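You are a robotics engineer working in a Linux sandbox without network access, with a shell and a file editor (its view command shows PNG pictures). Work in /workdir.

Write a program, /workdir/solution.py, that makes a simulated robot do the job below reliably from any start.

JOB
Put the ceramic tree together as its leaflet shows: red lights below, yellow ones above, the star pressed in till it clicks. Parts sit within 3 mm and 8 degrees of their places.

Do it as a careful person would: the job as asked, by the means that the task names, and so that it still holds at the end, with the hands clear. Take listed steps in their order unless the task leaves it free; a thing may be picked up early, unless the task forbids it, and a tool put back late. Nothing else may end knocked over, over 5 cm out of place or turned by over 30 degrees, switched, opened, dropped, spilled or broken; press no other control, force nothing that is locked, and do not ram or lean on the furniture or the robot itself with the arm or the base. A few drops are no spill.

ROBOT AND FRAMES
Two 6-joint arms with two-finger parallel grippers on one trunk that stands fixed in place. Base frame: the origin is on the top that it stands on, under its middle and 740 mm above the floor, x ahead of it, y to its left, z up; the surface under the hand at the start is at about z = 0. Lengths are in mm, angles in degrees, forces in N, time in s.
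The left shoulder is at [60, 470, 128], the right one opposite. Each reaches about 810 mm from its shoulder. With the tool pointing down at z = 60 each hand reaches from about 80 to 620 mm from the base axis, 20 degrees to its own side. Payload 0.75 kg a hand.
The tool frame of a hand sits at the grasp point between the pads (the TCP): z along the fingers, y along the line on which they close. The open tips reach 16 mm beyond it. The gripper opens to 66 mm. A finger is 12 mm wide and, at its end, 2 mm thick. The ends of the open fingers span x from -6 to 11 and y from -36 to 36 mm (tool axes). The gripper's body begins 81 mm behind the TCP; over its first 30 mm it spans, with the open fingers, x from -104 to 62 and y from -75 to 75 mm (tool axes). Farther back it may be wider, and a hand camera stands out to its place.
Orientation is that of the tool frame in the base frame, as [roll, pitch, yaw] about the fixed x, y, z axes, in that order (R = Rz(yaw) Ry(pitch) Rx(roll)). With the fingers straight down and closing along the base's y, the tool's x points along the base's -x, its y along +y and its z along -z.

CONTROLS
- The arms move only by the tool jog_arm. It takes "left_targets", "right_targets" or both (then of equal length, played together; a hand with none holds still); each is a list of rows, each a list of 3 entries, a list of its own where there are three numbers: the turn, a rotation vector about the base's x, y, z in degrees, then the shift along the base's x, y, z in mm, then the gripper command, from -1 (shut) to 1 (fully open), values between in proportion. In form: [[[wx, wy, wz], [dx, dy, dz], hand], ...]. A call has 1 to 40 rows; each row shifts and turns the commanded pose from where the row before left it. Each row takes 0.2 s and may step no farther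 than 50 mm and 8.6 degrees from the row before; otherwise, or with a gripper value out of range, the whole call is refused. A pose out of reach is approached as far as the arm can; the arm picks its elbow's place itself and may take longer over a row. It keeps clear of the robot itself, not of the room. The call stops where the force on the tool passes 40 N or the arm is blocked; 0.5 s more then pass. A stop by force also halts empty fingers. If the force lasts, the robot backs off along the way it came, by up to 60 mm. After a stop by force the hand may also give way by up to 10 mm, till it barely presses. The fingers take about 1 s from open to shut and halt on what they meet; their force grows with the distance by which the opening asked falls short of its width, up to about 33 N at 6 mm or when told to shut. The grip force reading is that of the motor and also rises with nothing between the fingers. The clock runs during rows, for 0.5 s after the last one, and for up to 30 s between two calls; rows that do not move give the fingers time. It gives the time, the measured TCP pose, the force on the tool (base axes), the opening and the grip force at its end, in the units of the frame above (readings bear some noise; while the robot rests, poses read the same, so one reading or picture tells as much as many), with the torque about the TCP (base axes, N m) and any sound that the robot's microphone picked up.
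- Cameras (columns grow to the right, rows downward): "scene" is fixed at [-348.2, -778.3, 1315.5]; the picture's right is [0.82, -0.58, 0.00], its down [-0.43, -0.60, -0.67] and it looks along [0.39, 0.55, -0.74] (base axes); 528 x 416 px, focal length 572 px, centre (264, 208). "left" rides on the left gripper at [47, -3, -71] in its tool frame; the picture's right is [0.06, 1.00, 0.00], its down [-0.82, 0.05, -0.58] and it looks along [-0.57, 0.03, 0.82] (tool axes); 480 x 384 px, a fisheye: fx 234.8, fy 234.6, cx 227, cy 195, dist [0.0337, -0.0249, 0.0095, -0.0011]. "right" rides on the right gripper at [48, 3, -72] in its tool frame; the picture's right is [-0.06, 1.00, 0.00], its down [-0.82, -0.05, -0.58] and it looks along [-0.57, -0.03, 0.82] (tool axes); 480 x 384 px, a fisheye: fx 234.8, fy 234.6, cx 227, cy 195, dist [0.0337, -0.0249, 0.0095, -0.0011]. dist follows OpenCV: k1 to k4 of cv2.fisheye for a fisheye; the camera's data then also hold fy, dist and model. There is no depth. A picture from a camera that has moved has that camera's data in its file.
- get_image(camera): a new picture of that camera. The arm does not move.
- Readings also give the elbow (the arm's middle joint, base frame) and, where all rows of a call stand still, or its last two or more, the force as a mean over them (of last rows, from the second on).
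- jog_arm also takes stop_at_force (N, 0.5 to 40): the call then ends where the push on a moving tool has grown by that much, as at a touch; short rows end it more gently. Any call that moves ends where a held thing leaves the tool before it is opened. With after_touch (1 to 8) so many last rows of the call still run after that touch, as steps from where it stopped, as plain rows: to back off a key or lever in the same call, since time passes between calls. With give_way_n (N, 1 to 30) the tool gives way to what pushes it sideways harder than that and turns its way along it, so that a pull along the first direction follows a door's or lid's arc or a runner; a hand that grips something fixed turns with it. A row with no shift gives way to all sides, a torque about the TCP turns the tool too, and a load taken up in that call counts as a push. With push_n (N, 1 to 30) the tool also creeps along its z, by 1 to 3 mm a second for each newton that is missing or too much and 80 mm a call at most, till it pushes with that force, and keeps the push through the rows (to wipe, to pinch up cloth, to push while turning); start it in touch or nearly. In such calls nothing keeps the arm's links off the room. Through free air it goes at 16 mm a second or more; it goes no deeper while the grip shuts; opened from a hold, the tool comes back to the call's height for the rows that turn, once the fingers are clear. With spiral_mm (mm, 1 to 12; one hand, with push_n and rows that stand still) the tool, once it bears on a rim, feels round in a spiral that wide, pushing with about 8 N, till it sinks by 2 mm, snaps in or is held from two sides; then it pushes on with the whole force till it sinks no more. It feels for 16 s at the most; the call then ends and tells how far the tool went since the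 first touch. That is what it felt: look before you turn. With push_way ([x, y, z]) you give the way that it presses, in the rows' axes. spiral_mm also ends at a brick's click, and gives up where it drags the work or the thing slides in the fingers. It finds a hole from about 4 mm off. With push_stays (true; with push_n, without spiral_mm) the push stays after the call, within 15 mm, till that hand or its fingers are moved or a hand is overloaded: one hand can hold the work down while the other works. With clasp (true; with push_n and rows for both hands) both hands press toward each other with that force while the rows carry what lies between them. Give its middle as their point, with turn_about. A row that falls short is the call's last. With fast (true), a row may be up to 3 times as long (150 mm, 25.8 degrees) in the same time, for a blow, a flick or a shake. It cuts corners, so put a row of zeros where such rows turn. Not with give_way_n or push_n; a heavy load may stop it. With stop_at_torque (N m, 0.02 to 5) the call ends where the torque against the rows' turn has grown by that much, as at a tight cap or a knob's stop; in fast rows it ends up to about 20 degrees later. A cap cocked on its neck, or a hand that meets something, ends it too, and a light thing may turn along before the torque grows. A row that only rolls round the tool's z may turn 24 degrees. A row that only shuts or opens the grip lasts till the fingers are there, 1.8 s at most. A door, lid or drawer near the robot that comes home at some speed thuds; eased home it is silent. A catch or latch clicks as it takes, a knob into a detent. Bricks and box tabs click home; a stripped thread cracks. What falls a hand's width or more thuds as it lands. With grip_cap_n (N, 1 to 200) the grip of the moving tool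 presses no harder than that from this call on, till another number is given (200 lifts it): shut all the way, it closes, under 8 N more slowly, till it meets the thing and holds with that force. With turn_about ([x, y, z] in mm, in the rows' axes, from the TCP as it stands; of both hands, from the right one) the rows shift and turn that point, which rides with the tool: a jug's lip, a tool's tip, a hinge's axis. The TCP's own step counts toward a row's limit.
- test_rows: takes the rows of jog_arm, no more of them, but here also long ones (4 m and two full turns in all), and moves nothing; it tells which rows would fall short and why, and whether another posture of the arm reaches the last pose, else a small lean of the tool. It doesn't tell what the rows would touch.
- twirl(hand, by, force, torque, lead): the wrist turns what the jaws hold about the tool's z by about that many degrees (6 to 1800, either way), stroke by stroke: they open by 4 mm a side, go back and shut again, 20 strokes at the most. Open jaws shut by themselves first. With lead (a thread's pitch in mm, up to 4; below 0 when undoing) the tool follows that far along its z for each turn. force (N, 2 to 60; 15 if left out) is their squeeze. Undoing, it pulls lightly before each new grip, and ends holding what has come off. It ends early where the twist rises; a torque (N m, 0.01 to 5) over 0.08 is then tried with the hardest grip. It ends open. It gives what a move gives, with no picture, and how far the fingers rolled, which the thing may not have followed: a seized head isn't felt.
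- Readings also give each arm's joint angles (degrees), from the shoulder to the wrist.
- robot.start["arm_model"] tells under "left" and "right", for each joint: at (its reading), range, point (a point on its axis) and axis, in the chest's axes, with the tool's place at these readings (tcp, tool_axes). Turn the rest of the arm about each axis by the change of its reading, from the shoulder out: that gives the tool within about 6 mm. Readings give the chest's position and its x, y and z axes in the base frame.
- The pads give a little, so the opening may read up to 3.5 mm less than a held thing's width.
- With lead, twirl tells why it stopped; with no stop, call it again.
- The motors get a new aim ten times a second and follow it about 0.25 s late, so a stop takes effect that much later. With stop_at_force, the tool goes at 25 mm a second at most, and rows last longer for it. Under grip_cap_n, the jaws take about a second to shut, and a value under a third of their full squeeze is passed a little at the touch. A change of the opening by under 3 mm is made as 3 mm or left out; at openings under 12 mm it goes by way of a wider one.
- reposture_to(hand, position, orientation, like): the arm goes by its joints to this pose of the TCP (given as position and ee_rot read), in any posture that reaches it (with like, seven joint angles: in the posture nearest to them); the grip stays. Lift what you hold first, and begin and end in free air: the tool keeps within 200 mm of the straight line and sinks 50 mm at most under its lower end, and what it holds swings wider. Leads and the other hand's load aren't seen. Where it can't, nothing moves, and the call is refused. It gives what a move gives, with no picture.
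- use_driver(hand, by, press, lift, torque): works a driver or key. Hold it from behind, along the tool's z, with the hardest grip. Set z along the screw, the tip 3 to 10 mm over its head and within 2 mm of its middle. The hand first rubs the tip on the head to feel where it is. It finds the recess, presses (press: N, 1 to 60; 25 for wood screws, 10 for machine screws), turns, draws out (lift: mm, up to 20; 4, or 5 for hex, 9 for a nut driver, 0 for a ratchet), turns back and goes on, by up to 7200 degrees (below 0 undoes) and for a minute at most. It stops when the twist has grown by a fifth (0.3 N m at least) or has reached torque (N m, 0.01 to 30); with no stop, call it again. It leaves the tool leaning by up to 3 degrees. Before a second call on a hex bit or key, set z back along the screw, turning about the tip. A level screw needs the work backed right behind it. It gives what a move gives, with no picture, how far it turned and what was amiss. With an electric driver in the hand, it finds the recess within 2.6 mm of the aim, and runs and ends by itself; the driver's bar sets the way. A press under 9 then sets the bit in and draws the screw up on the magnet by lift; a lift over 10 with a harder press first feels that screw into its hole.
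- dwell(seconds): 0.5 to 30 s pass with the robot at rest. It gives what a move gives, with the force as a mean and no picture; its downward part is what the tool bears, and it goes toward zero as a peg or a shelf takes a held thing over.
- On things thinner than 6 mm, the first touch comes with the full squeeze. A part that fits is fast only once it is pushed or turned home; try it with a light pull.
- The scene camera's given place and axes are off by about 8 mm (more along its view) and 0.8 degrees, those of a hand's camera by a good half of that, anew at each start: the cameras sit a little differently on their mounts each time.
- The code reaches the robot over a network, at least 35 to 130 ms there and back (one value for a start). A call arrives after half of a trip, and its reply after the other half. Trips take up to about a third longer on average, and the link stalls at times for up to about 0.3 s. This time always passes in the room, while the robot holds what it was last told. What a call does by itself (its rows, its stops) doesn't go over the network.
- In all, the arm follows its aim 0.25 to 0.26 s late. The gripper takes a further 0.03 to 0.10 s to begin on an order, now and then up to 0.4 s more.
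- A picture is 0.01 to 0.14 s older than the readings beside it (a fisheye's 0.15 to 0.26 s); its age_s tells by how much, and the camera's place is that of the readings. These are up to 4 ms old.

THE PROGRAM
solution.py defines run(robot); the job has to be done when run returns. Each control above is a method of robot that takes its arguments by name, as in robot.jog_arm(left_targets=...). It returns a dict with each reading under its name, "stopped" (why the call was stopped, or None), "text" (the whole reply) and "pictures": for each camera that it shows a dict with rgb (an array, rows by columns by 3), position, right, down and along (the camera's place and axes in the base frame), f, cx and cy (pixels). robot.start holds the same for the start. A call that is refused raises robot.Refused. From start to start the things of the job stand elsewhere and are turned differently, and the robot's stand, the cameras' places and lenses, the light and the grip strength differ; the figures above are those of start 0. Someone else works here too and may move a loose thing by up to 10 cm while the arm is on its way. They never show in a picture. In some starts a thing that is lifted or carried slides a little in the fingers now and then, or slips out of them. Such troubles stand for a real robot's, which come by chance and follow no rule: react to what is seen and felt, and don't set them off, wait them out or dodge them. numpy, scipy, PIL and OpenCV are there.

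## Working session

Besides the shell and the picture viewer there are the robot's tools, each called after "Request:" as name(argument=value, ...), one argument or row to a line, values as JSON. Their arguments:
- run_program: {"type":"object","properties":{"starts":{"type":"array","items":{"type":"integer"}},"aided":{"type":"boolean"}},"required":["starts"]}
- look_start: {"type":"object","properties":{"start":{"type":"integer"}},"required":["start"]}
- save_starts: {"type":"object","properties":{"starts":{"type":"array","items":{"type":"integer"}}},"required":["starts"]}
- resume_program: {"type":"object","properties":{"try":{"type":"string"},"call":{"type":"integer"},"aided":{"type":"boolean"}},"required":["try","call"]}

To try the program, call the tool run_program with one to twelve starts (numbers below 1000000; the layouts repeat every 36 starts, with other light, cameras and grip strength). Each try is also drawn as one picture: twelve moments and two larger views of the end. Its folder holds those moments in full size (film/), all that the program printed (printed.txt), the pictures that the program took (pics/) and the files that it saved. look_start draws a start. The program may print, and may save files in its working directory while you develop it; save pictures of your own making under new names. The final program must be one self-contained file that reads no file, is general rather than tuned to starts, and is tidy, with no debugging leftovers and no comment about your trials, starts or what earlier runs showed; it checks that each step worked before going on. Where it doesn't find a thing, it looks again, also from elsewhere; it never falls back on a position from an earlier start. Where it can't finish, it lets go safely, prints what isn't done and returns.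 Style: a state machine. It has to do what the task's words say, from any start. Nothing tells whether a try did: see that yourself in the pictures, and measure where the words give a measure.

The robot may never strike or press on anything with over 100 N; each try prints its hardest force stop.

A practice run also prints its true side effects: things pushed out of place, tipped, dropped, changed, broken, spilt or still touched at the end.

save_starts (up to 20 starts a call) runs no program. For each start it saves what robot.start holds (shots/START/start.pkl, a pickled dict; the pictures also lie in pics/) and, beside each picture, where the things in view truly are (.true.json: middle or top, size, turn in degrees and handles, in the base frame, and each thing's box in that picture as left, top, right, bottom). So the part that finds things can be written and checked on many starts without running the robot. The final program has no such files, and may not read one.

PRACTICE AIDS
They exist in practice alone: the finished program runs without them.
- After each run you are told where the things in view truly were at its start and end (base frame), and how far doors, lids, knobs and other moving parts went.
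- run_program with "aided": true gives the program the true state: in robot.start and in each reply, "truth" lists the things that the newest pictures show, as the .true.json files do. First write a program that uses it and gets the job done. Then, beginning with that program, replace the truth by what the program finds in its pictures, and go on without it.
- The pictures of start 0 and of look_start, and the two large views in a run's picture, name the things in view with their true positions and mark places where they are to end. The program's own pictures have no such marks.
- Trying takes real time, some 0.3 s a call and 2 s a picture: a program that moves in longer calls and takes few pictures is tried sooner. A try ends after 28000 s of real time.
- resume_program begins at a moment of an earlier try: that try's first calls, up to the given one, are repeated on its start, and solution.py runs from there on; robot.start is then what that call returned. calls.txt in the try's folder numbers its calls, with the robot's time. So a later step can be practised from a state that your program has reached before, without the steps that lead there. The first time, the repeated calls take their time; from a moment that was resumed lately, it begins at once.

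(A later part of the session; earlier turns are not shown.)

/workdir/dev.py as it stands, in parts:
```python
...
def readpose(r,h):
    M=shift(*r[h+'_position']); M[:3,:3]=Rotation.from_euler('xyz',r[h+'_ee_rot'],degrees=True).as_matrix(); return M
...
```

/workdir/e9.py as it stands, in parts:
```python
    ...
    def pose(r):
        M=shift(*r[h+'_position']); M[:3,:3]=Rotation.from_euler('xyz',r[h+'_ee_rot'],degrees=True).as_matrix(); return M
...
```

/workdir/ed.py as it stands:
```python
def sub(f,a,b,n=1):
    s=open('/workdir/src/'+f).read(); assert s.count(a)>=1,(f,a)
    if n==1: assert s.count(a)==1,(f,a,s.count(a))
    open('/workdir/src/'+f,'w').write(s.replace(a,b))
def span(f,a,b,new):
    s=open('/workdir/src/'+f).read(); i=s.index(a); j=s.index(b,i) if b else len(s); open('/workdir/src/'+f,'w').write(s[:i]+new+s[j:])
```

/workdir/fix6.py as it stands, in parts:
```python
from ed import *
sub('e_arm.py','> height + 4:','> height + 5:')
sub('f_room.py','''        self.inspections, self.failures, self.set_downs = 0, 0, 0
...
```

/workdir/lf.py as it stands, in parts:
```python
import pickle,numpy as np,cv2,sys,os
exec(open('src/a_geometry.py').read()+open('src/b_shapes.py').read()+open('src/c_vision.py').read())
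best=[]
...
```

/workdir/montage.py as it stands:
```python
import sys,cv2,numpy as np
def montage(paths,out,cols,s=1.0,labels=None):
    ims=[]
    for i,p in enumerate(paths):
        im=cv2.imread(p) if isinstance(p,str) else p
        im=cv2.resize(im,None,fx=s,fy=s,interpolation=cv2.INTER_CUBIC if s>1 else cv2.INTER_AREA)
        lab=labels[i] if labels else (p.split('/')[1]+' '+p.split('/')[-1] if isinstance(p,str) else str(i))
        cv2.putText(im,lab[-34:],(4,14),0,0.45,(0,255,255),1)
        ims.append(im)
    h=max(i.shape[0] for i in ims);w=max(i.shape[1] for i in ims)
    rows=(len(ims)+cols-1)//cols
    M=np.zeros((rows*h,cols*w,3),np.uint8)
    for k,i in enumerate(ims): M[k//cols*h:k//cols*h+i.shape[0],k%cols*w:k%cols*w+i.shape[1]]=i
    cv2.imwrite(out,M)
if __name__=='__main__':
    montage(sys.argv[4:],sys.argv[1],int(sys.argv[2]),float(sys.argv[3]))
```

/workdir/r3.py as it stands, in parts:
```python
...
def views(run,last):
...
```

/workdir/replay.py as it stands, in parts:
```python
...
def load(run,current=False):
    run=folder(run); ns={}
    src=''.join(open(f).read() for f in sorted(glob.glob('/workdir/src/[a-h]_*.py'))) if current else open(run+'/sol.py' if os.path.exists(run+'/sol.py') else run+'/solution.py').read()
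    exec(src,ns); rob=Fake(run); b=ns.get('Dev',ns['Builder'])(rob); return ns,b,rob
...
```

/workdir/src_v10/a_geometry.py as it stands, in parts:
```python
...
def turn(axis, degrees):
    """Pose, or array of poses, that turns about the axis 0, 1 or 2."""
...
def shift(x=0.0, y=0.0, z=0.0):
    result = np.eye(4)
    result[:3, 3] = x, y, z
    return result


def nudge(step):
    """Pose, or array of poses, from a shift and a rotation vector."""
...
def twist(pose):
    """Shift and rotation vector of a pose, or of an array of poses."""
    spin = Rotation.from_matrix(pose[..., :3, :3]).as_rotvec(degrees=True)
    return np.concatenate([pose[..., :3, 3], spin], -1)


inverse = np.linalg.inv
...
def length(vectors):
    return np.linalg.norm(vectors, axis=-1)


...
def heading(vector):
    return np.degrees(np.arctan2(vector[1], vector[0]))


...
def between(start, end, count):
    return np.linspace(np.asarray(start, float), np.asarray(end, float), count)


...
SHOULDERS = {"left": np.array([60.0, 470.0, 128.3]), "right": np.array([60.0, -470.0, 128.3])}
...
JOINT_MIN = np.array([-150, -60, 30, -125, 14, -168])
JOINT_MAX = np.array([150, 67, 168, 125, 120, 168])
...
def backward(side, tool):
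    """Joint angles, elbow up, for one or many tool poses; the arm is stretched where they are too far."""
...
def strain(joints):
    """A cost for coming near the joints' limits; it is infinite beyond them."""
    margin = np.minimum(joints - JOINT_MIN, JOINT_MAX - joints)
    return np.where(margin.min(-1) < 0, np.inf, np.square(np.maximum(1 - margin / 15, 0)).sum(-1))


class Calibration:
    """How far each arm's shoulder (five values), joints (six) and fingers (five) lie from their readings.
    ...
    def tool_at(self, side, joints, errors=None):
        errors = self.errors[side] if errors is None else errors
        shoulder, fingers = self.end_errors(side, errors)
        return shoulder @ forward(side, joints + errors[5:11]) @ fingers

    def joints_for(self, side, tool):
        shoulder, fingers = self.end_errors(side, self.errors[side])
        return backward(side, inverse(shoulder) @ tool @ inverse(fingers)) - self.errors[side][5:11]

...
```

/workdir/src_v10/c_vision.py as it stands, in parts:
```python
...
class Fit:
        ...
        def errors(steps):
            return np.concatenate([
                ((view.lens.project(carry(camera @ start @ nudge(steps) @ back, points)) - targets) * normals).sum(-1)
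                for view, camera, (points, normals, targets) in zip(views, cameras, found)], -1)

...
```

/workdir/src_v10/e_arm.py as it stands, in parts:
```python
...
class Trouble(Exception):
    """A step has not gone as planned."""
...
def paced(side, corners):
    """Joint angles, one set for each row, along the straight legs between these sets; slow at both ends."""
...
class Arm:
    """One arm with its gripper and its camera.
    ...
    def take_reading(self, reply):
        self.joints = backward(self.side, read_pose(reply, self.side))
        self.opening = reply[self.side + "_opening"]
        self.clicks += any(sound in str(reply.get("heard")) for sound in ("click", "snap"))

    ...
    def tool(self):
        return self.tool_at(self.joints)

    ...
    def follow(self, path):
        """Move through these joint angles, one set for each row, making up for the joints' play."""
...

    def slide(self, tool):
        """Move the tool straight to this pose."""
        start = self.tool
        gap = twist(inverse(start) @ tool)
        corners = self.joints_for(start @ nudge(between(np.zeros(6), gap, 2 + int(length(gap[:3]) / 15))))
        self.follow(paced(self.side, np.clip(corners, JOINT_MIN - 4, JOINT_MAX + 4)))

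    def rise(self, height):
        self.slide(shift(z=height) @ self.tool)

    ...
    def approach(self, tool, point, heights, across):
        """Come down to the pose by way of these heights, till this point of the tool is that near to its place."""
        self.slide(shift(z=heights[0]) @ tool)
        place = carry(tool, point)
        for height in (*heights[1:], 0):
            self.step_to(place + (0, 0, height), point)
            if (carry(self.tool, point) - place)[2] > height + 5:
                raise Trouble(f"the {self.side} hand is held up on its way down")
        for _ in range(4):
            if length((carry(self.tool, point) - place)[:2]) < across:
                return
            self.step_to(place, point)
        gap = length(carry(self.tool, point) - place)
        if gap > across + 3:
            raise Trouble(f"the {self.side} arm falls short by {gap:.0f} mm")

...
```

```bash
cd /workdir; export OMP_NUM_THREADS=1 OPENBLAS_NUM_THREADS=1; awk '$1>255 && $1<350' runs/042_start219/trace.txt | cut -c1-200; python3 - <<'E'
import pickle,numpy as np
st,log=pickle.load(open('/workdir/runs/042_start219/rec.pkl','rb'))
for i in range(294,336):
    n,k,r=log[i]
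    if n=='get_image':
        print(i+1,'img',[(t['name'][:6],t['centre'],t['tilt']) for t in r.get('truth') or [] if t['name'] in('large tree tier','medium tree tier')])
    else:
        s='left' if 'left_targets' in k else 'right'; print(i+1,s,len(k[s+'_targets']),np.round(r[s+'_position']),np.round(r[s+'_ee_rot']),np.round(r[s+'_wrist_force']),np.round(r[s+'_joint angles']),r.get('heard'),r['stopped'])
E
```

```text
 260 insert    red light    left cpu 1.0 cost 3.5 at [323. 130. 133.] [in 1.2 -0.3] [in 3.5 -0.6] [in 6.1 -0.2] [slope 0.6 range 1.1 seen 0.8]
 261 check     red light    left cpu 0.1 cost 3.5 at [323. 130. 133.] [share 0.90]
 261 choose    red light    left cpu 0.0 cost 3.5 at [323. 130. 133.] 
 263 review    red light    left cpu 0.3 cost 3.5 at [359. 133. 161.] 
 263 choose    medium tier  left cpu 0.0 cost 0.7 at [359. 133. 161.] 
 267 inspect   medium tier  right cpu 0.4 cost 0.7 at [ 431. -159.  126.] 
 279 grasp     medium tier  right cpu 0.3 cost 0.7 at [ 438. -100.  105.] 
 279 deliver   medium tier  right cpu 0.0 cost 0.7 at [ 438. -100.  105.] 
 300 stack     medium tier  right cpu 0.8 cost 0.7 at [242. 106. 126.] [above -0.3]
 301 check     medium tier  right cpu 0.1 cost 0.7 at [242. 106. 126.] [gap [2.7 1.6 0.5 0.4 0.5 0.1]]
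 301 choose    yellow light right cpu 3.9 cost 4.2 at [242. 106. 126.] 
 305 inspect   yellow light left cpu 1.5 cost 4.2 at [394.  82.  72.] [risk 208]
 319 grasp     yellow light left cpu 0.4 cost 4.2 at [418.  36.  71.] 
 319 deliver   yellow light left cpu 0.0 cost 4.2 at [418.  36.  71.] 
 332 insert    yellow light left cpu 4.2 cost 4.2 at [248. 343. 285.] [risk 24] <331 thud, thud> !! cannot make out the medium tier
 333 recover   yellow light left cpu 0.0 cost 4.2 at [251. 342. 296.] 
 333 deliver   yellow light left cpu 0.0 cost 4.2 at [251. 342. 296.] 
 347 insert    yellow light left cpu 3.9 cost 4.2 at [382. 291. 280.] !! cannot make out the medium tier
 348 recover   yellow light left cpu 0.0 cost 4.2 at [384. 292. 296.] 
 348 deliver   yellow light left cpu 0.4 cost 4.2 at [384. 292. 296.] 
295 right 2 [247. 129. 157.] [180.  23. -94.] [ 4. 12.  5.] [ 71.  46.   0.  35.   6.  77. -16.] None None
296 right 2 [247. 130. 157.] [180.  23. -94.] [ 4. 11.  5.] [ 71.  45.   0.  36.   6.  76. -16.] None None
297 right 2 [246. 129. 160.] [180.  23. -94.] [-1. -2. -4.] [ 71.  45.   0.  36.   6.  77. -16.] None None
298 right 3 [246. 129. 160.] [180.  23. -94.] [ 0. -0. -2.] [ 71.  45.   0.  36.   6.  77. -16.] None None
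299 right 9 [243. 100. 124.] [176.  10. -95.] [ -4. -11.   2.] [ 70.  53.   0.  26.   6.  93. -14.] None None
300 right 3 [242. 100. 124.] [176.  10. -95.] [-1. -5.  6.] [ 70.  53.   0.  26.   6.  93. -14.] None None
301 img [('large ', [240.0, 139.0, 69.0], 0), ('medium', [240.0, 139.0, 117.0], 1)]
302 right 40 [ 364. -407.  326.] [ 178.   16. -161.] [4. 0. 2.] [  9. -17.   0.  90.   4.  92.  -9.] None None
303 right 17 [ 295. -497.  312.] [ 180.    6. -178.] [ 0. -0.  0.] [ -8. -25.   0.  99.   2. 100. -10.] None None
304 left 33 [391.  84.  73.] [179.  -1. 122.] [-5.  7. -0.] [50. 35.  0. 68. -1. 78. -8.] None None
305 img [('large ', [237.0, 120.0, 76.0], 18), ('medium', [326.0, -499.0, 298.0], 5)]
306 left 29 [413.  36.  76.] [-178.   29.   58.] [ 1. -2.  2.] [ 41.  43.   0.  58.  30.  78. -88.] None None
307 img [('large ', [237.0, 120.0, 76.0], 18), ('medium', [326.0, -499.0, 296.0], 6)]
308 left 3 [412.  36.  74.] [-177.   30.   58.] [-4.  3. -0.] [ 41.  43.   0.  58.  30.  78. -88.] None None
309 left 2 [413.  39.  62.] [-177.   30.   57.] [ 1. -1.  1.] [ 40.  44.   0.  58.  30.  78. -90.] None None
310 left 2 [413.  39.  57.] [-177.   30.   58.] [1. 0. 3.] [ 40.  45.   0.  59.  30.  78. -90.] None None
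311 left 2 [413.  38.  56.] [-177.   30.   58.] [-7.  6. -1.] [ 40.  45.   0.  58.  30.  78. -90.] None None
312 left 2 [414.  38.  42.] [-178.   30.   57.] [ 2. -2.  2.] [ 40.  45.   0.  60.  31.  75. -91.] None None
313 left 2 [414.  38.  39.] [-178.   30.   57.] [ 2. -1.  2.] [ 40.  45.   0.  61.  31.  74. -92.] None None
314 left 2 [413.  37.  34.] [-178.   30.   57.] [-1.  0.  2.] [ 41.  46.   0.  61.  31.  74. -92.] None None
315 left 2 [414.  37.  30.] [-178.   30.   57.] [ 1. -1.  2.] [ 41.  46.   0.  61.  31.  73. -92.] None None
316 left 2 [414.  37.  29.] [-178.   30.   57.] [ 2. -1.  2.] [ 41.  46.   0.  61.  31.  73. -92.] None None
317 left 3 [413.  38.  27.] [-178.   30.   57.] [-4.  4.  1.] [ 41.  46.   0.  61.  31.  73. -92.] None None
318 left 5 [414.  38.  70.] [-177.   29.   58.] [ 2. -2. -3.] [ 41.  44.   0.  57.  30.  79. -88.] None None
319 img [('large ', [237.0, 120.0, 76.0], 18), ('medium', [325.0, -499.0, 294.0], 8)]
320 left 39 [208. 184. 183.] [-180.   28.  131.] [ 2. -4.  1.] [ 68. -23.   0. 126. -12.  50.  25.] None None
321 img [('large ', [237.0, 120.0, 76.0], 18), ('medium', [325.0, -499.0, 293.0], 9)]
322 left 24 [237. 195. 225.] [-178.   29.  103.] [ 0.  0. -3.] [ 48. -22.   0. 118.  18.  61. -36.] None None
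323 img [('large ', [237.0, 120.0, 76.0], 18), ('medium', [325.0, -499.0, 293.0], 9)]
324 left 23 [368. 101. 218.] [-177.   30.   34.] [-6.  5. -4.] [  39.   33.    0.   48.   29.  109. -101.] None None
325 img [('large ', [237.0, 120.0, 76.0], 18), ('medium', [325.0, -499.0, 292.0], 10)]
326 left 25 [191.  60. 283.] [-179.    0.  -38.] [ 4. -9.  4.] [  72.   18.    0.   56.   -1.  108. -146.] None None
327 img [('large ', [237.0, 120.0, 76.0], 18), ('medium', [325.0, -499.0, 292.0], 11)]
328 left 40 [228. 117. 307.] [156.  -5.  78.] [ 2. -5.  4.] [ 76.   2.   0.  76. -24.  95. -31.] None None
329 left 36 [ 74. 109. 261.] [179.  31. 152.] [ 1. -2.  2.] [104.  -6.   0.  96. -30.  84.  78.] None None
330 img [('large ', [237.0, 120.0, 76.0], 18), ('medium', [325.0, -499.0, 290.0], 13)]
331 left 40 [245. 345. 282.] [-178.   29.  133.] [2. 0. 2.] [ 22. -42.   0. 119.  14.  78. -26.] thud, thud None
332 img [('large ', [237.0, 120.0, 76.0], 18), ('medium', [283.0, -471.0, 31.0], 0)]
333 left 2 [247. 344. 293.] [-177.   28.  134.] [-1.  0. -4.] [ 22. -41.   0. 116.  14.  80. -25.] None None
334 left 28 [206. 186. 184.] [180.  29. 131.] [ 1. -3.  3.] [ 69. -24.   0. 126. -13.  50.  26.] None None
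335 img [('large ', [237.0, 120.0, 76.0], 18), ('medium', [283.0, -471.0, 31.0], 0)]
336 left 25 [235. 195. 225.] [-178.   29.  102.] [ 1. -1. -1.] [ 48. -22.   0. 118.  18.  61. -35.] None None
```

View /workdir/runs/042_start219/film.png

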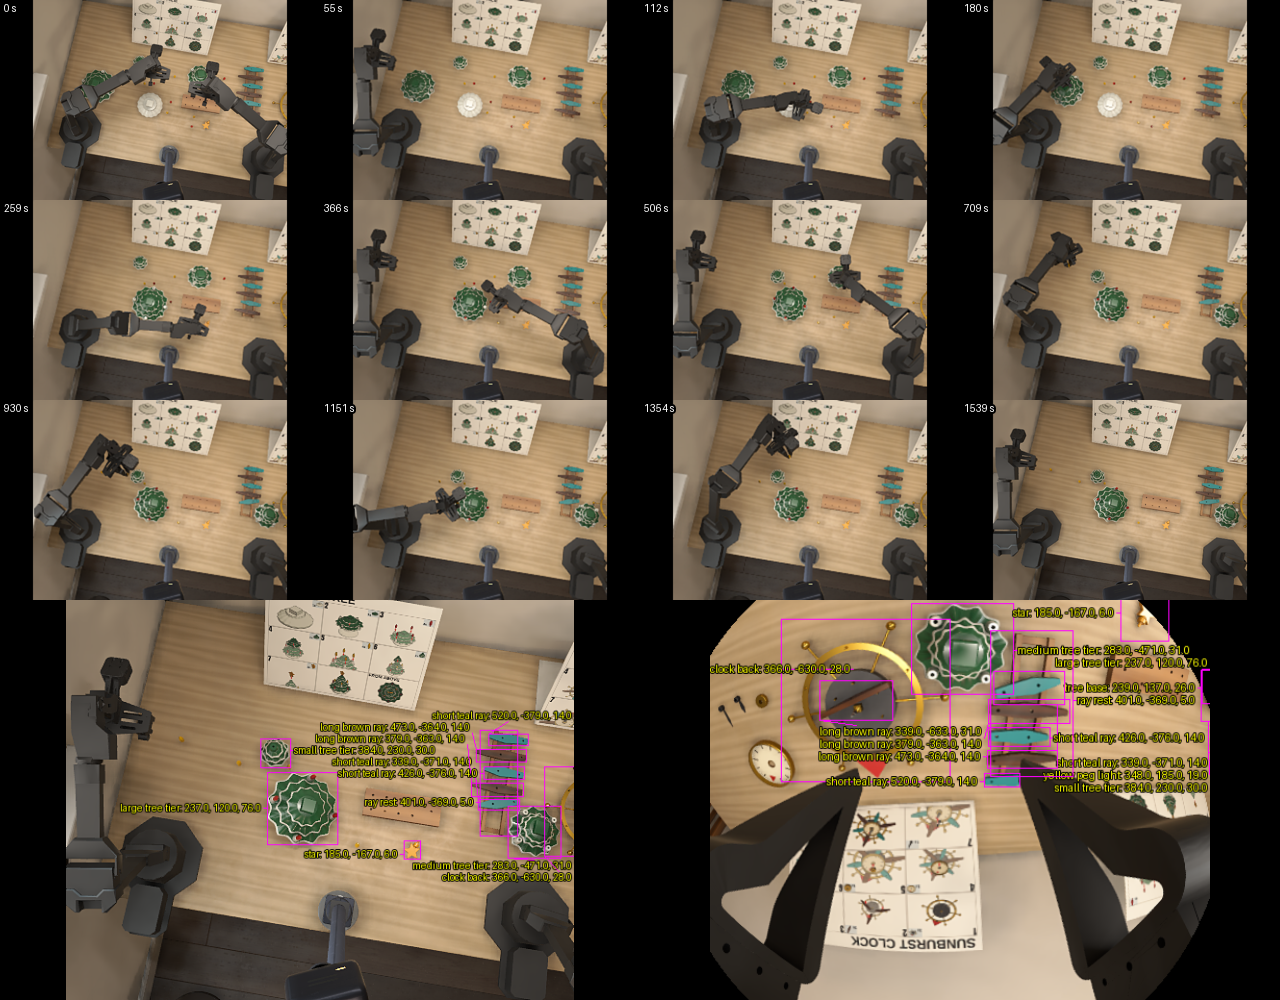

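```bash
cd /workdir; export OMP_NUM_THREADS=1 OPENBLAS_NUM_THREADS=1; python3 - <<'E'
import pickle,numpy as np
from dev import *
st,log=pickle.load(open('/workdir/runs/042_start219/rec.pkl','rb'))
for i in range(278,301):
    n,k,r=log[i]
    if n!='get_image':
        s='right'; print(i+1,len(k[s+'_targets']),np.round(r[s+'_position']),np.round(r[s+'_ee_rot']),backward(s,readpose(r,s)).round(),r[s+'_opening'])
for row in log[298][1]['right_targets']: print(row)
V=pickle.load(open('/workdir/runs/042_start219/views.pkl','rb')); cal=Calibration(); cal.errors=V['errors']; print(cal.errors['right'])
q=backward('right',readpose(log[297][2],'right')); T=cal.tool_at('right',q)
for z in (0,15,30,45): print(z,cal.joints_for('right',shift(z=z)@T))
E
```

```text
280 12 [340. -59. 133.] [-179.   13. -139.] [58. 21. 81. -5. 66. 18.] 33.3
282 35 [247. 128. 198.] [180.  26. -94.] [ 70.  45.  30.   7.  81. -16.] 33.3
284 2 [247. 128. 185.] [180.  24. -94.] [ 71.  46.  29.   6.  82. -15.] 33.3
285 2 [247. 129. 184.] [180.  24. -94.] [ 71.  47.  29.   6.  82. -16.] 33.3
286 2 [246. 128. 178.] [180.  23. -94.] [ 71.  46.  31.   6.  81. -15.] 33.3
287 2 [245. 129. 176.] [180.  23. -94.] [ 71.  46.  31.   6.  80. -15.] 33.3
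288 2 [245. 128. 174.] [180.  23. -94.] [ 71.  46.  31.   6.  80. -16.] 33.3
289 2 [246. 128. 174.] [180.  23. -94.] [ 71.  46.  31.   6.  81. -16.] 33.3
290 2 [246. 129. 174.] [180.  23. -94.] [ 71.  46.  31.   6.  81. -16.] 33.3
291 2 [246. 129. 172.] [180.  23. -94.] [ 71.  46.  31.   6.  80. -16.] 33.3
292 2 [247. 129. 167.] [180.  23. -94.] [ 71.  46.  32.   6.  79. -16.] 33.3
293 2 [247. 129. 163.] [180.  23. -94.] [ 71.  46.  33.   6.  79. -16.] 33.3
294 2 [247. 129. 158.] [180.  23. -94.] [ 71.  46.  35.   6.  78. -16.] 33.3
295 2 [247. 129. 157.] [180.  23. -94.] [ 71.  46.  36.   6.  77. -16.] 33.3
296 2 [247. 130. 157.] [180.  23. -94.] [ 71.  45.  37.   6.  76. -16.] 33.3
297 2 [246. 129. 160.] [180.  23. -94.] [ 71.  45.  36.   6.  77. -16.] 33.3
298 3 [246. 129. 160.] [180.  23. -94.] [ 71.  45.  36.   6.  77. -16.] 54.1
299 9 [243. 100. 124.] [176.  10. -95.] [ 70.  53.  26.   6.  93. -14.] 53.8
300 3 [242. 100. 124.] [176.  10. -95.] [ 70.  52.  26.   6.  93. -14.] 55.1
[[-0.5, 0.2, -0.1], [0.6, 1.7, -4.6], 0.6363636363636365]
[[-0.1, -0.1, 0.0], [0.2, -0.2, 8.2], 0.6363636363636365]
[[-0.3, 0.1, 0.0], [-0.2, -0.7, 7.5], 0.6363636363636365]
[[-4.9, 1.7, 0.0], [-2.9, -8.0, -25.5], 0.6363636363636365]
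[[-4.3, 1.4, 0.0], [-2.8, -8.1, -21.4], 0.6363636363636365]
[[-2.7, 1.0, 0.1], [-2.3, -6.6, -10.4], 0.6363636363636365]
[[-1.6, 0.5, -0.0], [-1.3, -3.7, -5.6], 0.6363636363636365]
[[0, 0, 0], [0, 0, 0], 0.6363636363636365]
[[0, 0, 0], [0, 0, 0], 0.6363636363636365]
[-1.37 -1.06 -0.64  0.08  0.49  0.27 -0.18 -0.07 -0.41 -2.    1.98 -0.15  0.18  0.38 -0.04 -0.05]
0 [ 70.8   45.22  35.8    6.36  76.76 -15.96]
15 [ 70.82  46.71  30.08   6.25  80.97 -15.5 ]
30 [ 70.83  49.97  20.85   6.16  86.9  -14.88]
45 [ 70.84  53.37  11.38   6.13  92.94 -14.26]
```

```bash
cd /workdir; export OMP_NUM_THREADS=1 OPENBLAS_NUM_THREADS=1; python3 - <<'E'
import pickle,numpy as np,glob
from dev import *
st,log=pickle.load(open('/workdir/runs/042_start224/rec.pkl','rb'))
for i in range(463,506):
    n,k,r=log[i]
    if n=='get_image': print(i+1,'img',[(t['centre'],t['tilt']) for t in r['truth'] if t['name']=='yellow peg light' and t['centre'][2]<30])
    else:
        s='left'; print(i+1,len(k[s+'_targets']),np.round(r[s+'_position']),np.round(r[s+'_ee_rot']),backward(s,readpose(r,s)).round(),r[s+'_opening'],np.round(r[s+'_wrist_force']),np.sum([x[1] for x in k[s+'_targets']],0))
for run in sorted(glob.glob('runs/03[4-9]*/rec.pkl')+glob.glob('runs/04*/rec.pkl')):
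    st,log=pickle.load(open(run,'rb')); L=[]
    for i,(n,k,r) in enumerate(log):
        if n=='jog_arm' and isinstance(r,dict) and i>30:
            s='left' if 'left_targets' in k else 'right'; q=backward(s,readpose(r,s))
            if q[2]<30 or ((q<JOINT_MIN-1)|(q>JOINT_MAX+1)).any(): L.append((i+1,s[0],len(k[s+'_targets']),q.round().astype(int).tolist()))
    if L: print(run[5:17],len(L),L[:2])
E
```

```text
464 33 [534. 154.  90.] [178.  13. 180.] [-37.  40.  56.  10.  74. -39.] 66.0 [ 1. -1.  3.] [ 241.9 -350.8 -219.8]
465 img [([502.0, 86.0, 19.0], 0)]
466 40 [528. 101. 120.] [176.  20.  65.] [-32.  52.  31. -20.  91.  81.] 66.0 [-8.  6. -1.] [ -5.8 -51.8  32.8]
467 8 [504.  93.  76.] [-179.   20.   62.] [-34.  53.  36. -20.  90.  84.] 66.0 [-6.  4. -1.] [-24.3  -9.3 -43. ]
468 img [([502.0, 86.0, 19.0], 0)]
469 3 [503.  93.  75.] [-178.   20.   62.] [-34.  53.  36. -20.  90.  84.] 22.5 [-3.  3.  0.] [0 0 0]
470 2 [506.  91.  69.] [-179.   20.   64.] [-34.  53.  37. -20.  88.  83.] 22.5 [10. -7.  1.] [ 1.9 -2.1  4.3]
471 2 [505.  91.  62.] [-179.   20.   64.] [-34.  53.  39. -20.  87.  83.] 22.5 [ 9. -7.  1.] [-0.2  0.1 -8.4]
472 4 [501.  94.  36.] [-178.   20.   64.] [-34.  53.  45. -20.  82.  85.] 22.5 [ 5. -3.  1.] [ -0.6   2.4 -34.4]
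473 2 [506.  90.  46.] [-178.   20.   64.] [-34.  55.  39. -20.  86.  84.] 22.5 [-11.   7.  -1.] [ 5.5 -4.9 11. ]
474 4 [508.  89.  79.] [-178.   20.   64.] [-34.  56.  31. -20.  93.  82.] 22.5 [-10.   6.  -2.] [ 0.   0.2 31.5]
475 3 [508.  90.  76.] [-178.   20.   64.] [-34.  56.  31. -20.  92.  82.] 66.0 [ 1. -1. -1.] [0 0 0]
476 40 [536. 103. 119.] [178.  28.  98.] [-31.  38.  58. -22.  65.  56.] 66.0 [-0. -1.  2.] [27.1 18.6 34.8]
477 8 [545. 112. 101.] [-180.   28.  109.] [-30.  38.  62. -21.  60.  48.] 66.0 [ 2. -1.  3.] [  8.9   7.3 -17.2]
478 img [([502.0, 86.0, 19.0], 0)]
479 31 [506.  91.  76.] [-179.   13.   62.] [-36.  56.  28. -13.  95.  81.] 66.0 [-10.   8.  -1.] [-39.7 -22.  -19.3]
480 img [([502.0, 86.0, 19.0], 0)]
481 3 [506.  91.  77.] [-179.   13.   62.] [-36.  57.  28. -13.  95.  81.] 21.9 [-9.  7. -2.] [0 0 0]
482 2 [504.  91.  63.] [-179.   12.   61.] [-36.  56.  32. -12.  92.  83.] 21.9 [12. -8.  1.] [-2.6 -2.1  1.5]
483 2 [504.  89.  61.] [-179.   12.   61.] [-37.  56.  33. -12.  91.  83.] 21.9 [ 7. -6.  1.] [ 0.7 -0.6 -7.1]
484 4 [505.  89.  44.] [-178.   12.   61.] [-37.  57.  33. -12.  90.  83.] 21.9 [-3.  2.  1.] [ -1.    1.1 -29.6]
485 2 [505.  89.  40.] [-178.   12.   61.] [-37.  58.  32. -12.  90.  83.] 21.9 [-10.   8.  -0.] [ 1.6 -0.3 -1.6]
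486 2 [505.  89.  40.] [-178.   12.   61.] [-36.  58.  33. -12.  90.  83.] 21.9 [ 1. -1.  2.] [-0.6  0.9 -0.8]
487 4 [502.  91.  58.] [-177.   12.   61.] [-37.  59.  28. -12.  95.  81.] 21.9 [-7.  4. -2.] [-0.8  0.8 26.1]
488 3 [502.  92.  57.] [-177.   12.   62.] [-36.  58.  28. -12.  95.  81.] 66.0 [ 2. -1.  0.] [0 0 0]
489 40 [546. 118. 129.] [176.  28. 104.] [-30.  36.  60. -19.  62.  50.] 66.0 [ 2. -1.  3.] [42.4 24.5 60.1]
490 5 [546. 110. 101.] [-179.   29.  109.] [-30.  39.  61. -22.  60.  48.] 66.0 [-0.  1.  2.] [ -0.9  -8.  -27.2]
491 img [([502.0, 86.0, 19.0], 0)]
492 40 [535.   9. 312.] [-129.   10. -154.] [-41.  37.  33. -13.  61. -60.] 66.0 [-8.  8. -6.] [-11.5 -94.6 215.4]
493 30 [501. 102.  55.] [ 176.  -13. -108.] [ -35.   52.   41.  -13.   87. -106.] 66.0 [ 0. -1.  1.] [ -31.1   89.2 -261.2]
494 img [([502.0, 86.0, 19.0], 0)]
495 3 [500. 103.  54.] [ 176.  -13. -108.] [ -35.   52.   41.  -13.   88. -106.] 22.5 [-6.  5.  0.] [0 0 0]
496 4 [504.  93.  62.] [ 179.  -12. -104.] [ -36.   51.   42.  -12.   84. -111.] 22.5 [ 11. -10.   0.] [  2.8 -10.6  24.8]
497 2 [504.  95.  58.] [ 179.  -12. -104.] [ -36.   50.   44.  -12.   83. -110.] 22.5 [12. -9.  0.] [ 2.   4.4 -5.1]
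498 2 [504.  96.  57.] [ 179.  -12. -104.] [ -36.   50.   44.  -12.   82. -110.] 22.5 [12. -9.  0.] [ 0.4  1.  -0.5]
499 2 [505.  96.  43.] [ 179.  -12. -104.] [ -36.   51.   46.  -12.   81. -110.] 22.5 [0. 0. 1.] [ -2.5  -0.8 -32.6]
500 2 [505.  96.  39.] [ 179.  -12. -104.] [ -36.   51.   46.  -12.   80. -110.] 22.5 [ 2. -1.  2.] [-0.3  0.4 -5.3]
501 2 [505.  97.  34.] [ 179.  -12. -104.] [ -36.   51.   47.  -12.   79. -110.] 22.5 [1. 0. 2.] [-0.2  0.3 -4.9]
502 2 [506.  97.  29.] [ 179.  -12. -104.] [ -36.   51.   47.  -12.   78. -109.] 22.5 [ 1. -1.  2.] [ 0.1 -0.2 -4.5]
503 3 [505.  96.  29.] [ 179.  -12. -104.] [ -36.   51.   47.  -12.   78. -109.] 11.1 [0. 0. 6.] [0 0 0]
504 5 [504.  97.  70.] [ 179.  -12. -105.] [ -36.   50.   42.  -12.   85. -110.] 11.1 [-1. -1. -3.] [ 2.8 -1.9 65.4]
505 img []
506 22 [423. 192. 191.] [ 179.  -14. -146.] [-32.  24.  64. -12.  98. -67.] 11.1 [ 1. -0.  2.] [-86.6  99.1  94. ]
034_start108 3 [(135, 'l', 18, [-59, 56, 27, 9, 63, -15]), (137, 'l', 3, [-59, 56, 26, 9, 64, -15])]
034_start111 1 [(399, 'r', 23, [56, 49, 28, 38, 92, -71])]
034_start112 1 [(287, 'r', 5, [67, 50, 29, 31, 81, -50])]
034_start116 5 [(397, 'l', 2, [-37, 58, 29, -12, 94, 79]), (538, 'r', 6, [52, 48, 25, 42, 65, 142])]
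035_start119 1 [(409, 'l', 23, [-42, 59, 30, -17, 71, 40])]
036_start127 2 [(248, 'r', 40, [51, 53, 30, 19, 69, -36]), (249, 'r', 6, [52, 55, 30, 17, 61, -34])]
036_start130 1 [(482, 'l', 40, [-73, 52, 30, -6, 91, -141])]
040_start214 5 [(103, 'l', 34, [-62, 56, 30, -5, 85, -162]), (111, 'l', 5, [-61, 54, 28, -6, 87, -162])]
041_start216 6 [(110, 'l', 36, [-64, 65, 28, -8, 122, 137]), (111, 'l', 6, [-64, 66, 26, -8, 123, 137])]
042_start219 7 [(282, 'r', 35, [70, 45, 30, 7, 81, -16]), (284, 'r', 2, [71, 46, 29, 6, 82, -15])]
042_start220 3 [(330, 'r', 31, [67, 50, 27, 29, 79, -52]), (349, 'r', 6, [67, 49, 29, 31, 78, -53])]
042_start224 4 [(479, 'l', 31, [-36, 56, 28, -13, 95, 81]), (481, 'l', 3, [-36, 57, 28, -13, 95, 81])]
042_start238 1 [(542, 'l', 5, [-61, 57, 30, 1, 94, 121])]
042_start246 1 [(402, 'r', 19, [74, 47, 29, 0, 75, 0])]
```

```bash
cd /workdir; export OMP_NUM_THREADS=1 OPENBLAS_NUM_THREADS=1; cat > fix9.py <<'E'
from ed import *
sub('e_arm.py','> height + 5:','> height + 7:')
span('e_arm.py','    def slide(self','    def rise(self','''    def reaching(self, tool):
        """Joint angles for this pose; where it is too far, the tool leans about its tip till the arm gets there."""
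        tip = shift(*tool[:3, 3]) @ turn(2, heading(tool[:3, 3] - SHOULDERS[self.side]))
        joints = self.joints_for(tip @ turn(1, -np.arange(0, 30, 0.25)) @ inverse(tip) @ tool)
        possible = ((joints > JOINT_MIN - 4) & (joints < JOINT_MAX + 4)).all(1)
        if not possible.any():
            raise Trouble(f"the {self.side} arm is at the end of its reach")
        return joints[possible.argmax()]

    def slide(self, tool):
        """Move the tool straight to this pose."""
        start = self.tool
        gap = twist(inverse(start) @ tool)
        poses = start @ nudge(between(np.zeros(6), gap, 2 + int(length(gap[:3]) / 15)))
        self.follow(paced(self.side, np.array([self.joints, *map(self.reaching, poses[1:])])))

''')
sub('a_geometry.py','''    """A cost for coming near the joints' limits; it is infinite beyond them."""
    margin = np.minimum(joints - JOINT_MIN, JOINT_MAX - joints)
    return np.where(margin.min(-1) < 0, np.inf, np.square(np.maximum(1 - margin / 15, 0)).sum(-1))
''','''    """A cost for stretching the arm and for coming near the joints' limits; it is infinite beyond them."""
    margin = np.minimum(joints - JOINT_MIN, JOINT_MAX - joints)
    stretch = np.square(np.maximum(55 - joints[..., 2], 0) / 25)
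    return np.where(margin.min(-1) < 0, np.inf, stretch + np.square(np.maximum(1 - margin / 15, 0)).sum(-1))
''')
E
python3 fix9.py; ./mk.sh; python3 - <<'E'
import pickle,glob
from dev import *
from types import SimpleNamespace as NS
st,log=pickle.load(open('/workdir/runs/042_start219/rec.pkl','rb'))
V=pickle.load(open('/workdir/runs/042_start219/views.pkl','rb')); cal=Calibration(); cal.errors=V['errors']
a=Arm(NS(start=st),'right',cal); a.take_reading(log[297][2]); T=a.tool
for z in (0,15,30,45):
    q=a.reaching(shift(z=z)@T); print(z,q,a.tool_at(q)[:3,3],twist(a.tool_at(q)@inverse(T))[3:])
print(st['arm_model']['left'])
# how often would a rise from recorded poses find nothing
import collections; C=collections.Counter()
for run in sorted(glob.glob('runs/042*')):
    st,log=pickle.load(open(run+'/rec.pkl','rb')); V=pickle.load(open(run+'/views.pkl','rb')); cal.errors=V['errors']
    for i,(n,k,r) in enumerate(log):
        if n=='jog_arm' and i>30:
            s='left' if 'left_targets' in k else 'right'; a=Arm(NS(start=st),s,cal) if C['n']==0 or a.side!=s else a; a.take_reading(r); C['n']+=1
            try:
                T=shift(z=45)@a.tool; q=a.reaching(T); e=length(twist(a.tool_at(q)@inverse(T))[3:])
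                if e>0.1: C['lean',int(e//3)*3]+=1
            except Trouble: C['fail']+=1; print(run[-3:],i+1,len(k[s+'_targets']),a.joints.round(),a.tool[:3,3].round())
print(C)
E
```

```text
0 [ 70.8   45.22  35.8    6.36  76.76 -15.96] [245.36 134.92 163.37] [-0. -0.  0.]
15 [ 70.82  46.71  30.08   6.25  80.97 -15.5 ] [245.36 134.92 178.37] [ 0. -0.  0.]
30 [ 70.82  46.98  26.9    6.25  82.87 -15.3 ] [245.36 134.92 193.37] [ 0.96 -0.29  0.  ]
45 [ 70.81  45.84  26.62   6.32  82.54 -15.34] [245.36 134.92 208.37] [ 2.63 -0.81  0.  ]
{'at': [51.65, 14.57, 0.0, 72.3, 0.1, 93.98, 51.39], 'range': [[-175.0, 175.0], [-104.0, 70.0], [0.0, 0.0], [2.0, 178.0], [-175.0, 175.0], [-105.0, 126.0], [-175.0, 175.0]], 'point': [[60.0, 470.0, -48.0], [60.0, 470.0, 0.0], [60.0, 470.0, 0.0], [142.6, 365.6, 275.4], [266.5, 209.0, 286.3], [328.5, 130.7, 291.8], [327.4, 131.8, 187.1]], 'axis': [[0.0, 0.0, -1.0], [0.7842, 0.6205, 0.0], [0.0, 0.0, 0.0], [0.7842, 0.6205, 0.0], [-0.6196, 0.783, -0.0546], [0.7843, 0.6204, -0.0017], [0.0105, -0.0105, 0.9999]], 'slides': [False, False, False, False, False, False, False], 'tcp': [326.4, 132.8, 92.1], 'tool_axes': [[-0.9999, 0.0038, 0.0098], [0.0039, 0.9999, 0.0105], [-0.0098, 0.0105, -0.9999]]}
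Counter({'n': 4995, ('lean', 0): 77, ('lean', 3): 42, ('lean', 6): 4})
```

```bash
cd /workdir && cat fin.sh && wc -l src/*.py && awk 'length>120 && !/NOTES\./' src/*.py && cat plan36.py | head -60
```

```text
#!/bin/bash
# fin.sh: the clean build
cd /workdir; cat src/[a-h]_*.py | grep -v 'NOTES\.' > solution.py; python3 -m py_compile solution.py
   201 src/a_geometry.py
   160 src/b_shapes.py
   209 src/c_vision.py
   324 src/d_finding.py
   239 src/e_arm.py
   172 src/f_room.py
   245 src/g_planner.py
   577 src/h_job.py
  2127 total
from dev import *
import json,time
SH={'tree base':BASE,'large tree tier':LARGE,'medium tree tier':MEDIUM,'small tree tier':SMALL,'red peg light':RED,'yellow peg light':YELLOW,'star':STAR}
class R:
    Refused=ValueError
def things(s):
    T={}
    for f in glob.glob(f'shots/{s}/pics/*.true.json'):
        for t in json.load(open(f))['things']: T[t['name'],tuple(t['centre'])]=t
    return list(T.values())
def build(s,rng):
    r=R(); r.start=pickle.load(open(f'shots/{s}/start.pkl','rb')); b=Builder(r); room=b.room; room.bare[:]=True
    x=CELLS[...,0]; foot=max(560,max(t['centre'][0]+t['size'][0]/2+25 for t in things(s) if t['name'] in SH)); room.bare[x>foot]=False; room.bare[x<-40]=False
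    for t in things(s):
        c=t['centre']; n=t['name']
        if n in SH:
            sh=SH[n]
            if sh is STAR or t['tilt']>45: p=turn(2,rng.uniform(0,360))@sh.lying; p=shift(*(c-carry(p,sh.middle))[:2])@p
            else: p=shift(c[0],c[1],0)@turn(2,t['yaw'])
            room.parts.append(Part(sh,p)); room.parts[-1].squared=True
        elif 'leaflet' not in n:
            a,bb=t['size'][:2]; P=carry(shift(*c)@turn(2,t['yaw']),[(i*a/2,j*bb/2,0) for i in(-1,1) for j in(-1,1)]); f=grow(footprint(P),2); room.bare[f]=False
            if t['size'][2]<30: room.timber[f]=True
    for p in room.parts:
        if isinstance(p.shape,Scalloped): room.wall=max(room.wall,p.pose[1,3]+p.shape.radius+50)
    return b
if __name__=='__main__':
  for s in map(int,sys.argv[1:]):
    b=build(s,np.random.default_rng(s)); out=[]; t0=time.time()
    for st in b.steps:
        b.step=st; L=b.room.loose(st.shape)
        if not L: out.append('-'); continue
        for hop in range(6):
            plans=[p for p in map(b.plan_for,b.in_the_way()) if p.arm]
            pl=min(plans or map(b.plan_for,b.room.loose(st.shape)),key=lambda p:p.cost)
            if pl.arm is None: out.append(st.shape.name[0]+':INF'); break
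            b.arm=pl.arm; part=pl.part; tilt=180-lean(part.pose@pl.hold); part.in_hand=inverse(pl.hold); b.arm.load=part; p2=b.plan_for(part)
            if not p2.direct:
                P=b.planner(); held=(pl.hold[None],np.zeros(1))
                _,_,rest=min((P.relay(b.arm,tk,part,b.seats_for(part),*held) for tk in b.arms.values()),key=lambda o:o[0]); part.pose=rest; part.set_downs+=1
                out.append(f'[{part.shape.name[:3]}{pl.arm.side[0]}{tilt:.0f}/{pl.cost:.0f}]')
            else: out.append(f'{st.shape.name[0]}{"R" if pl.arm.side=="right" else ""}{tilt:.0f}'+(f'/{pl.cost:.0f}' if pl.cost>5.5 else '')); seat=b.best_seat()
            part.in_hand=None; b.arm.load=None
            if p2.direct: break
        pl.part.pose=b.seats()[0]; pl.part.mounted=True
    print(s,' '.join(out),flush=True)
```

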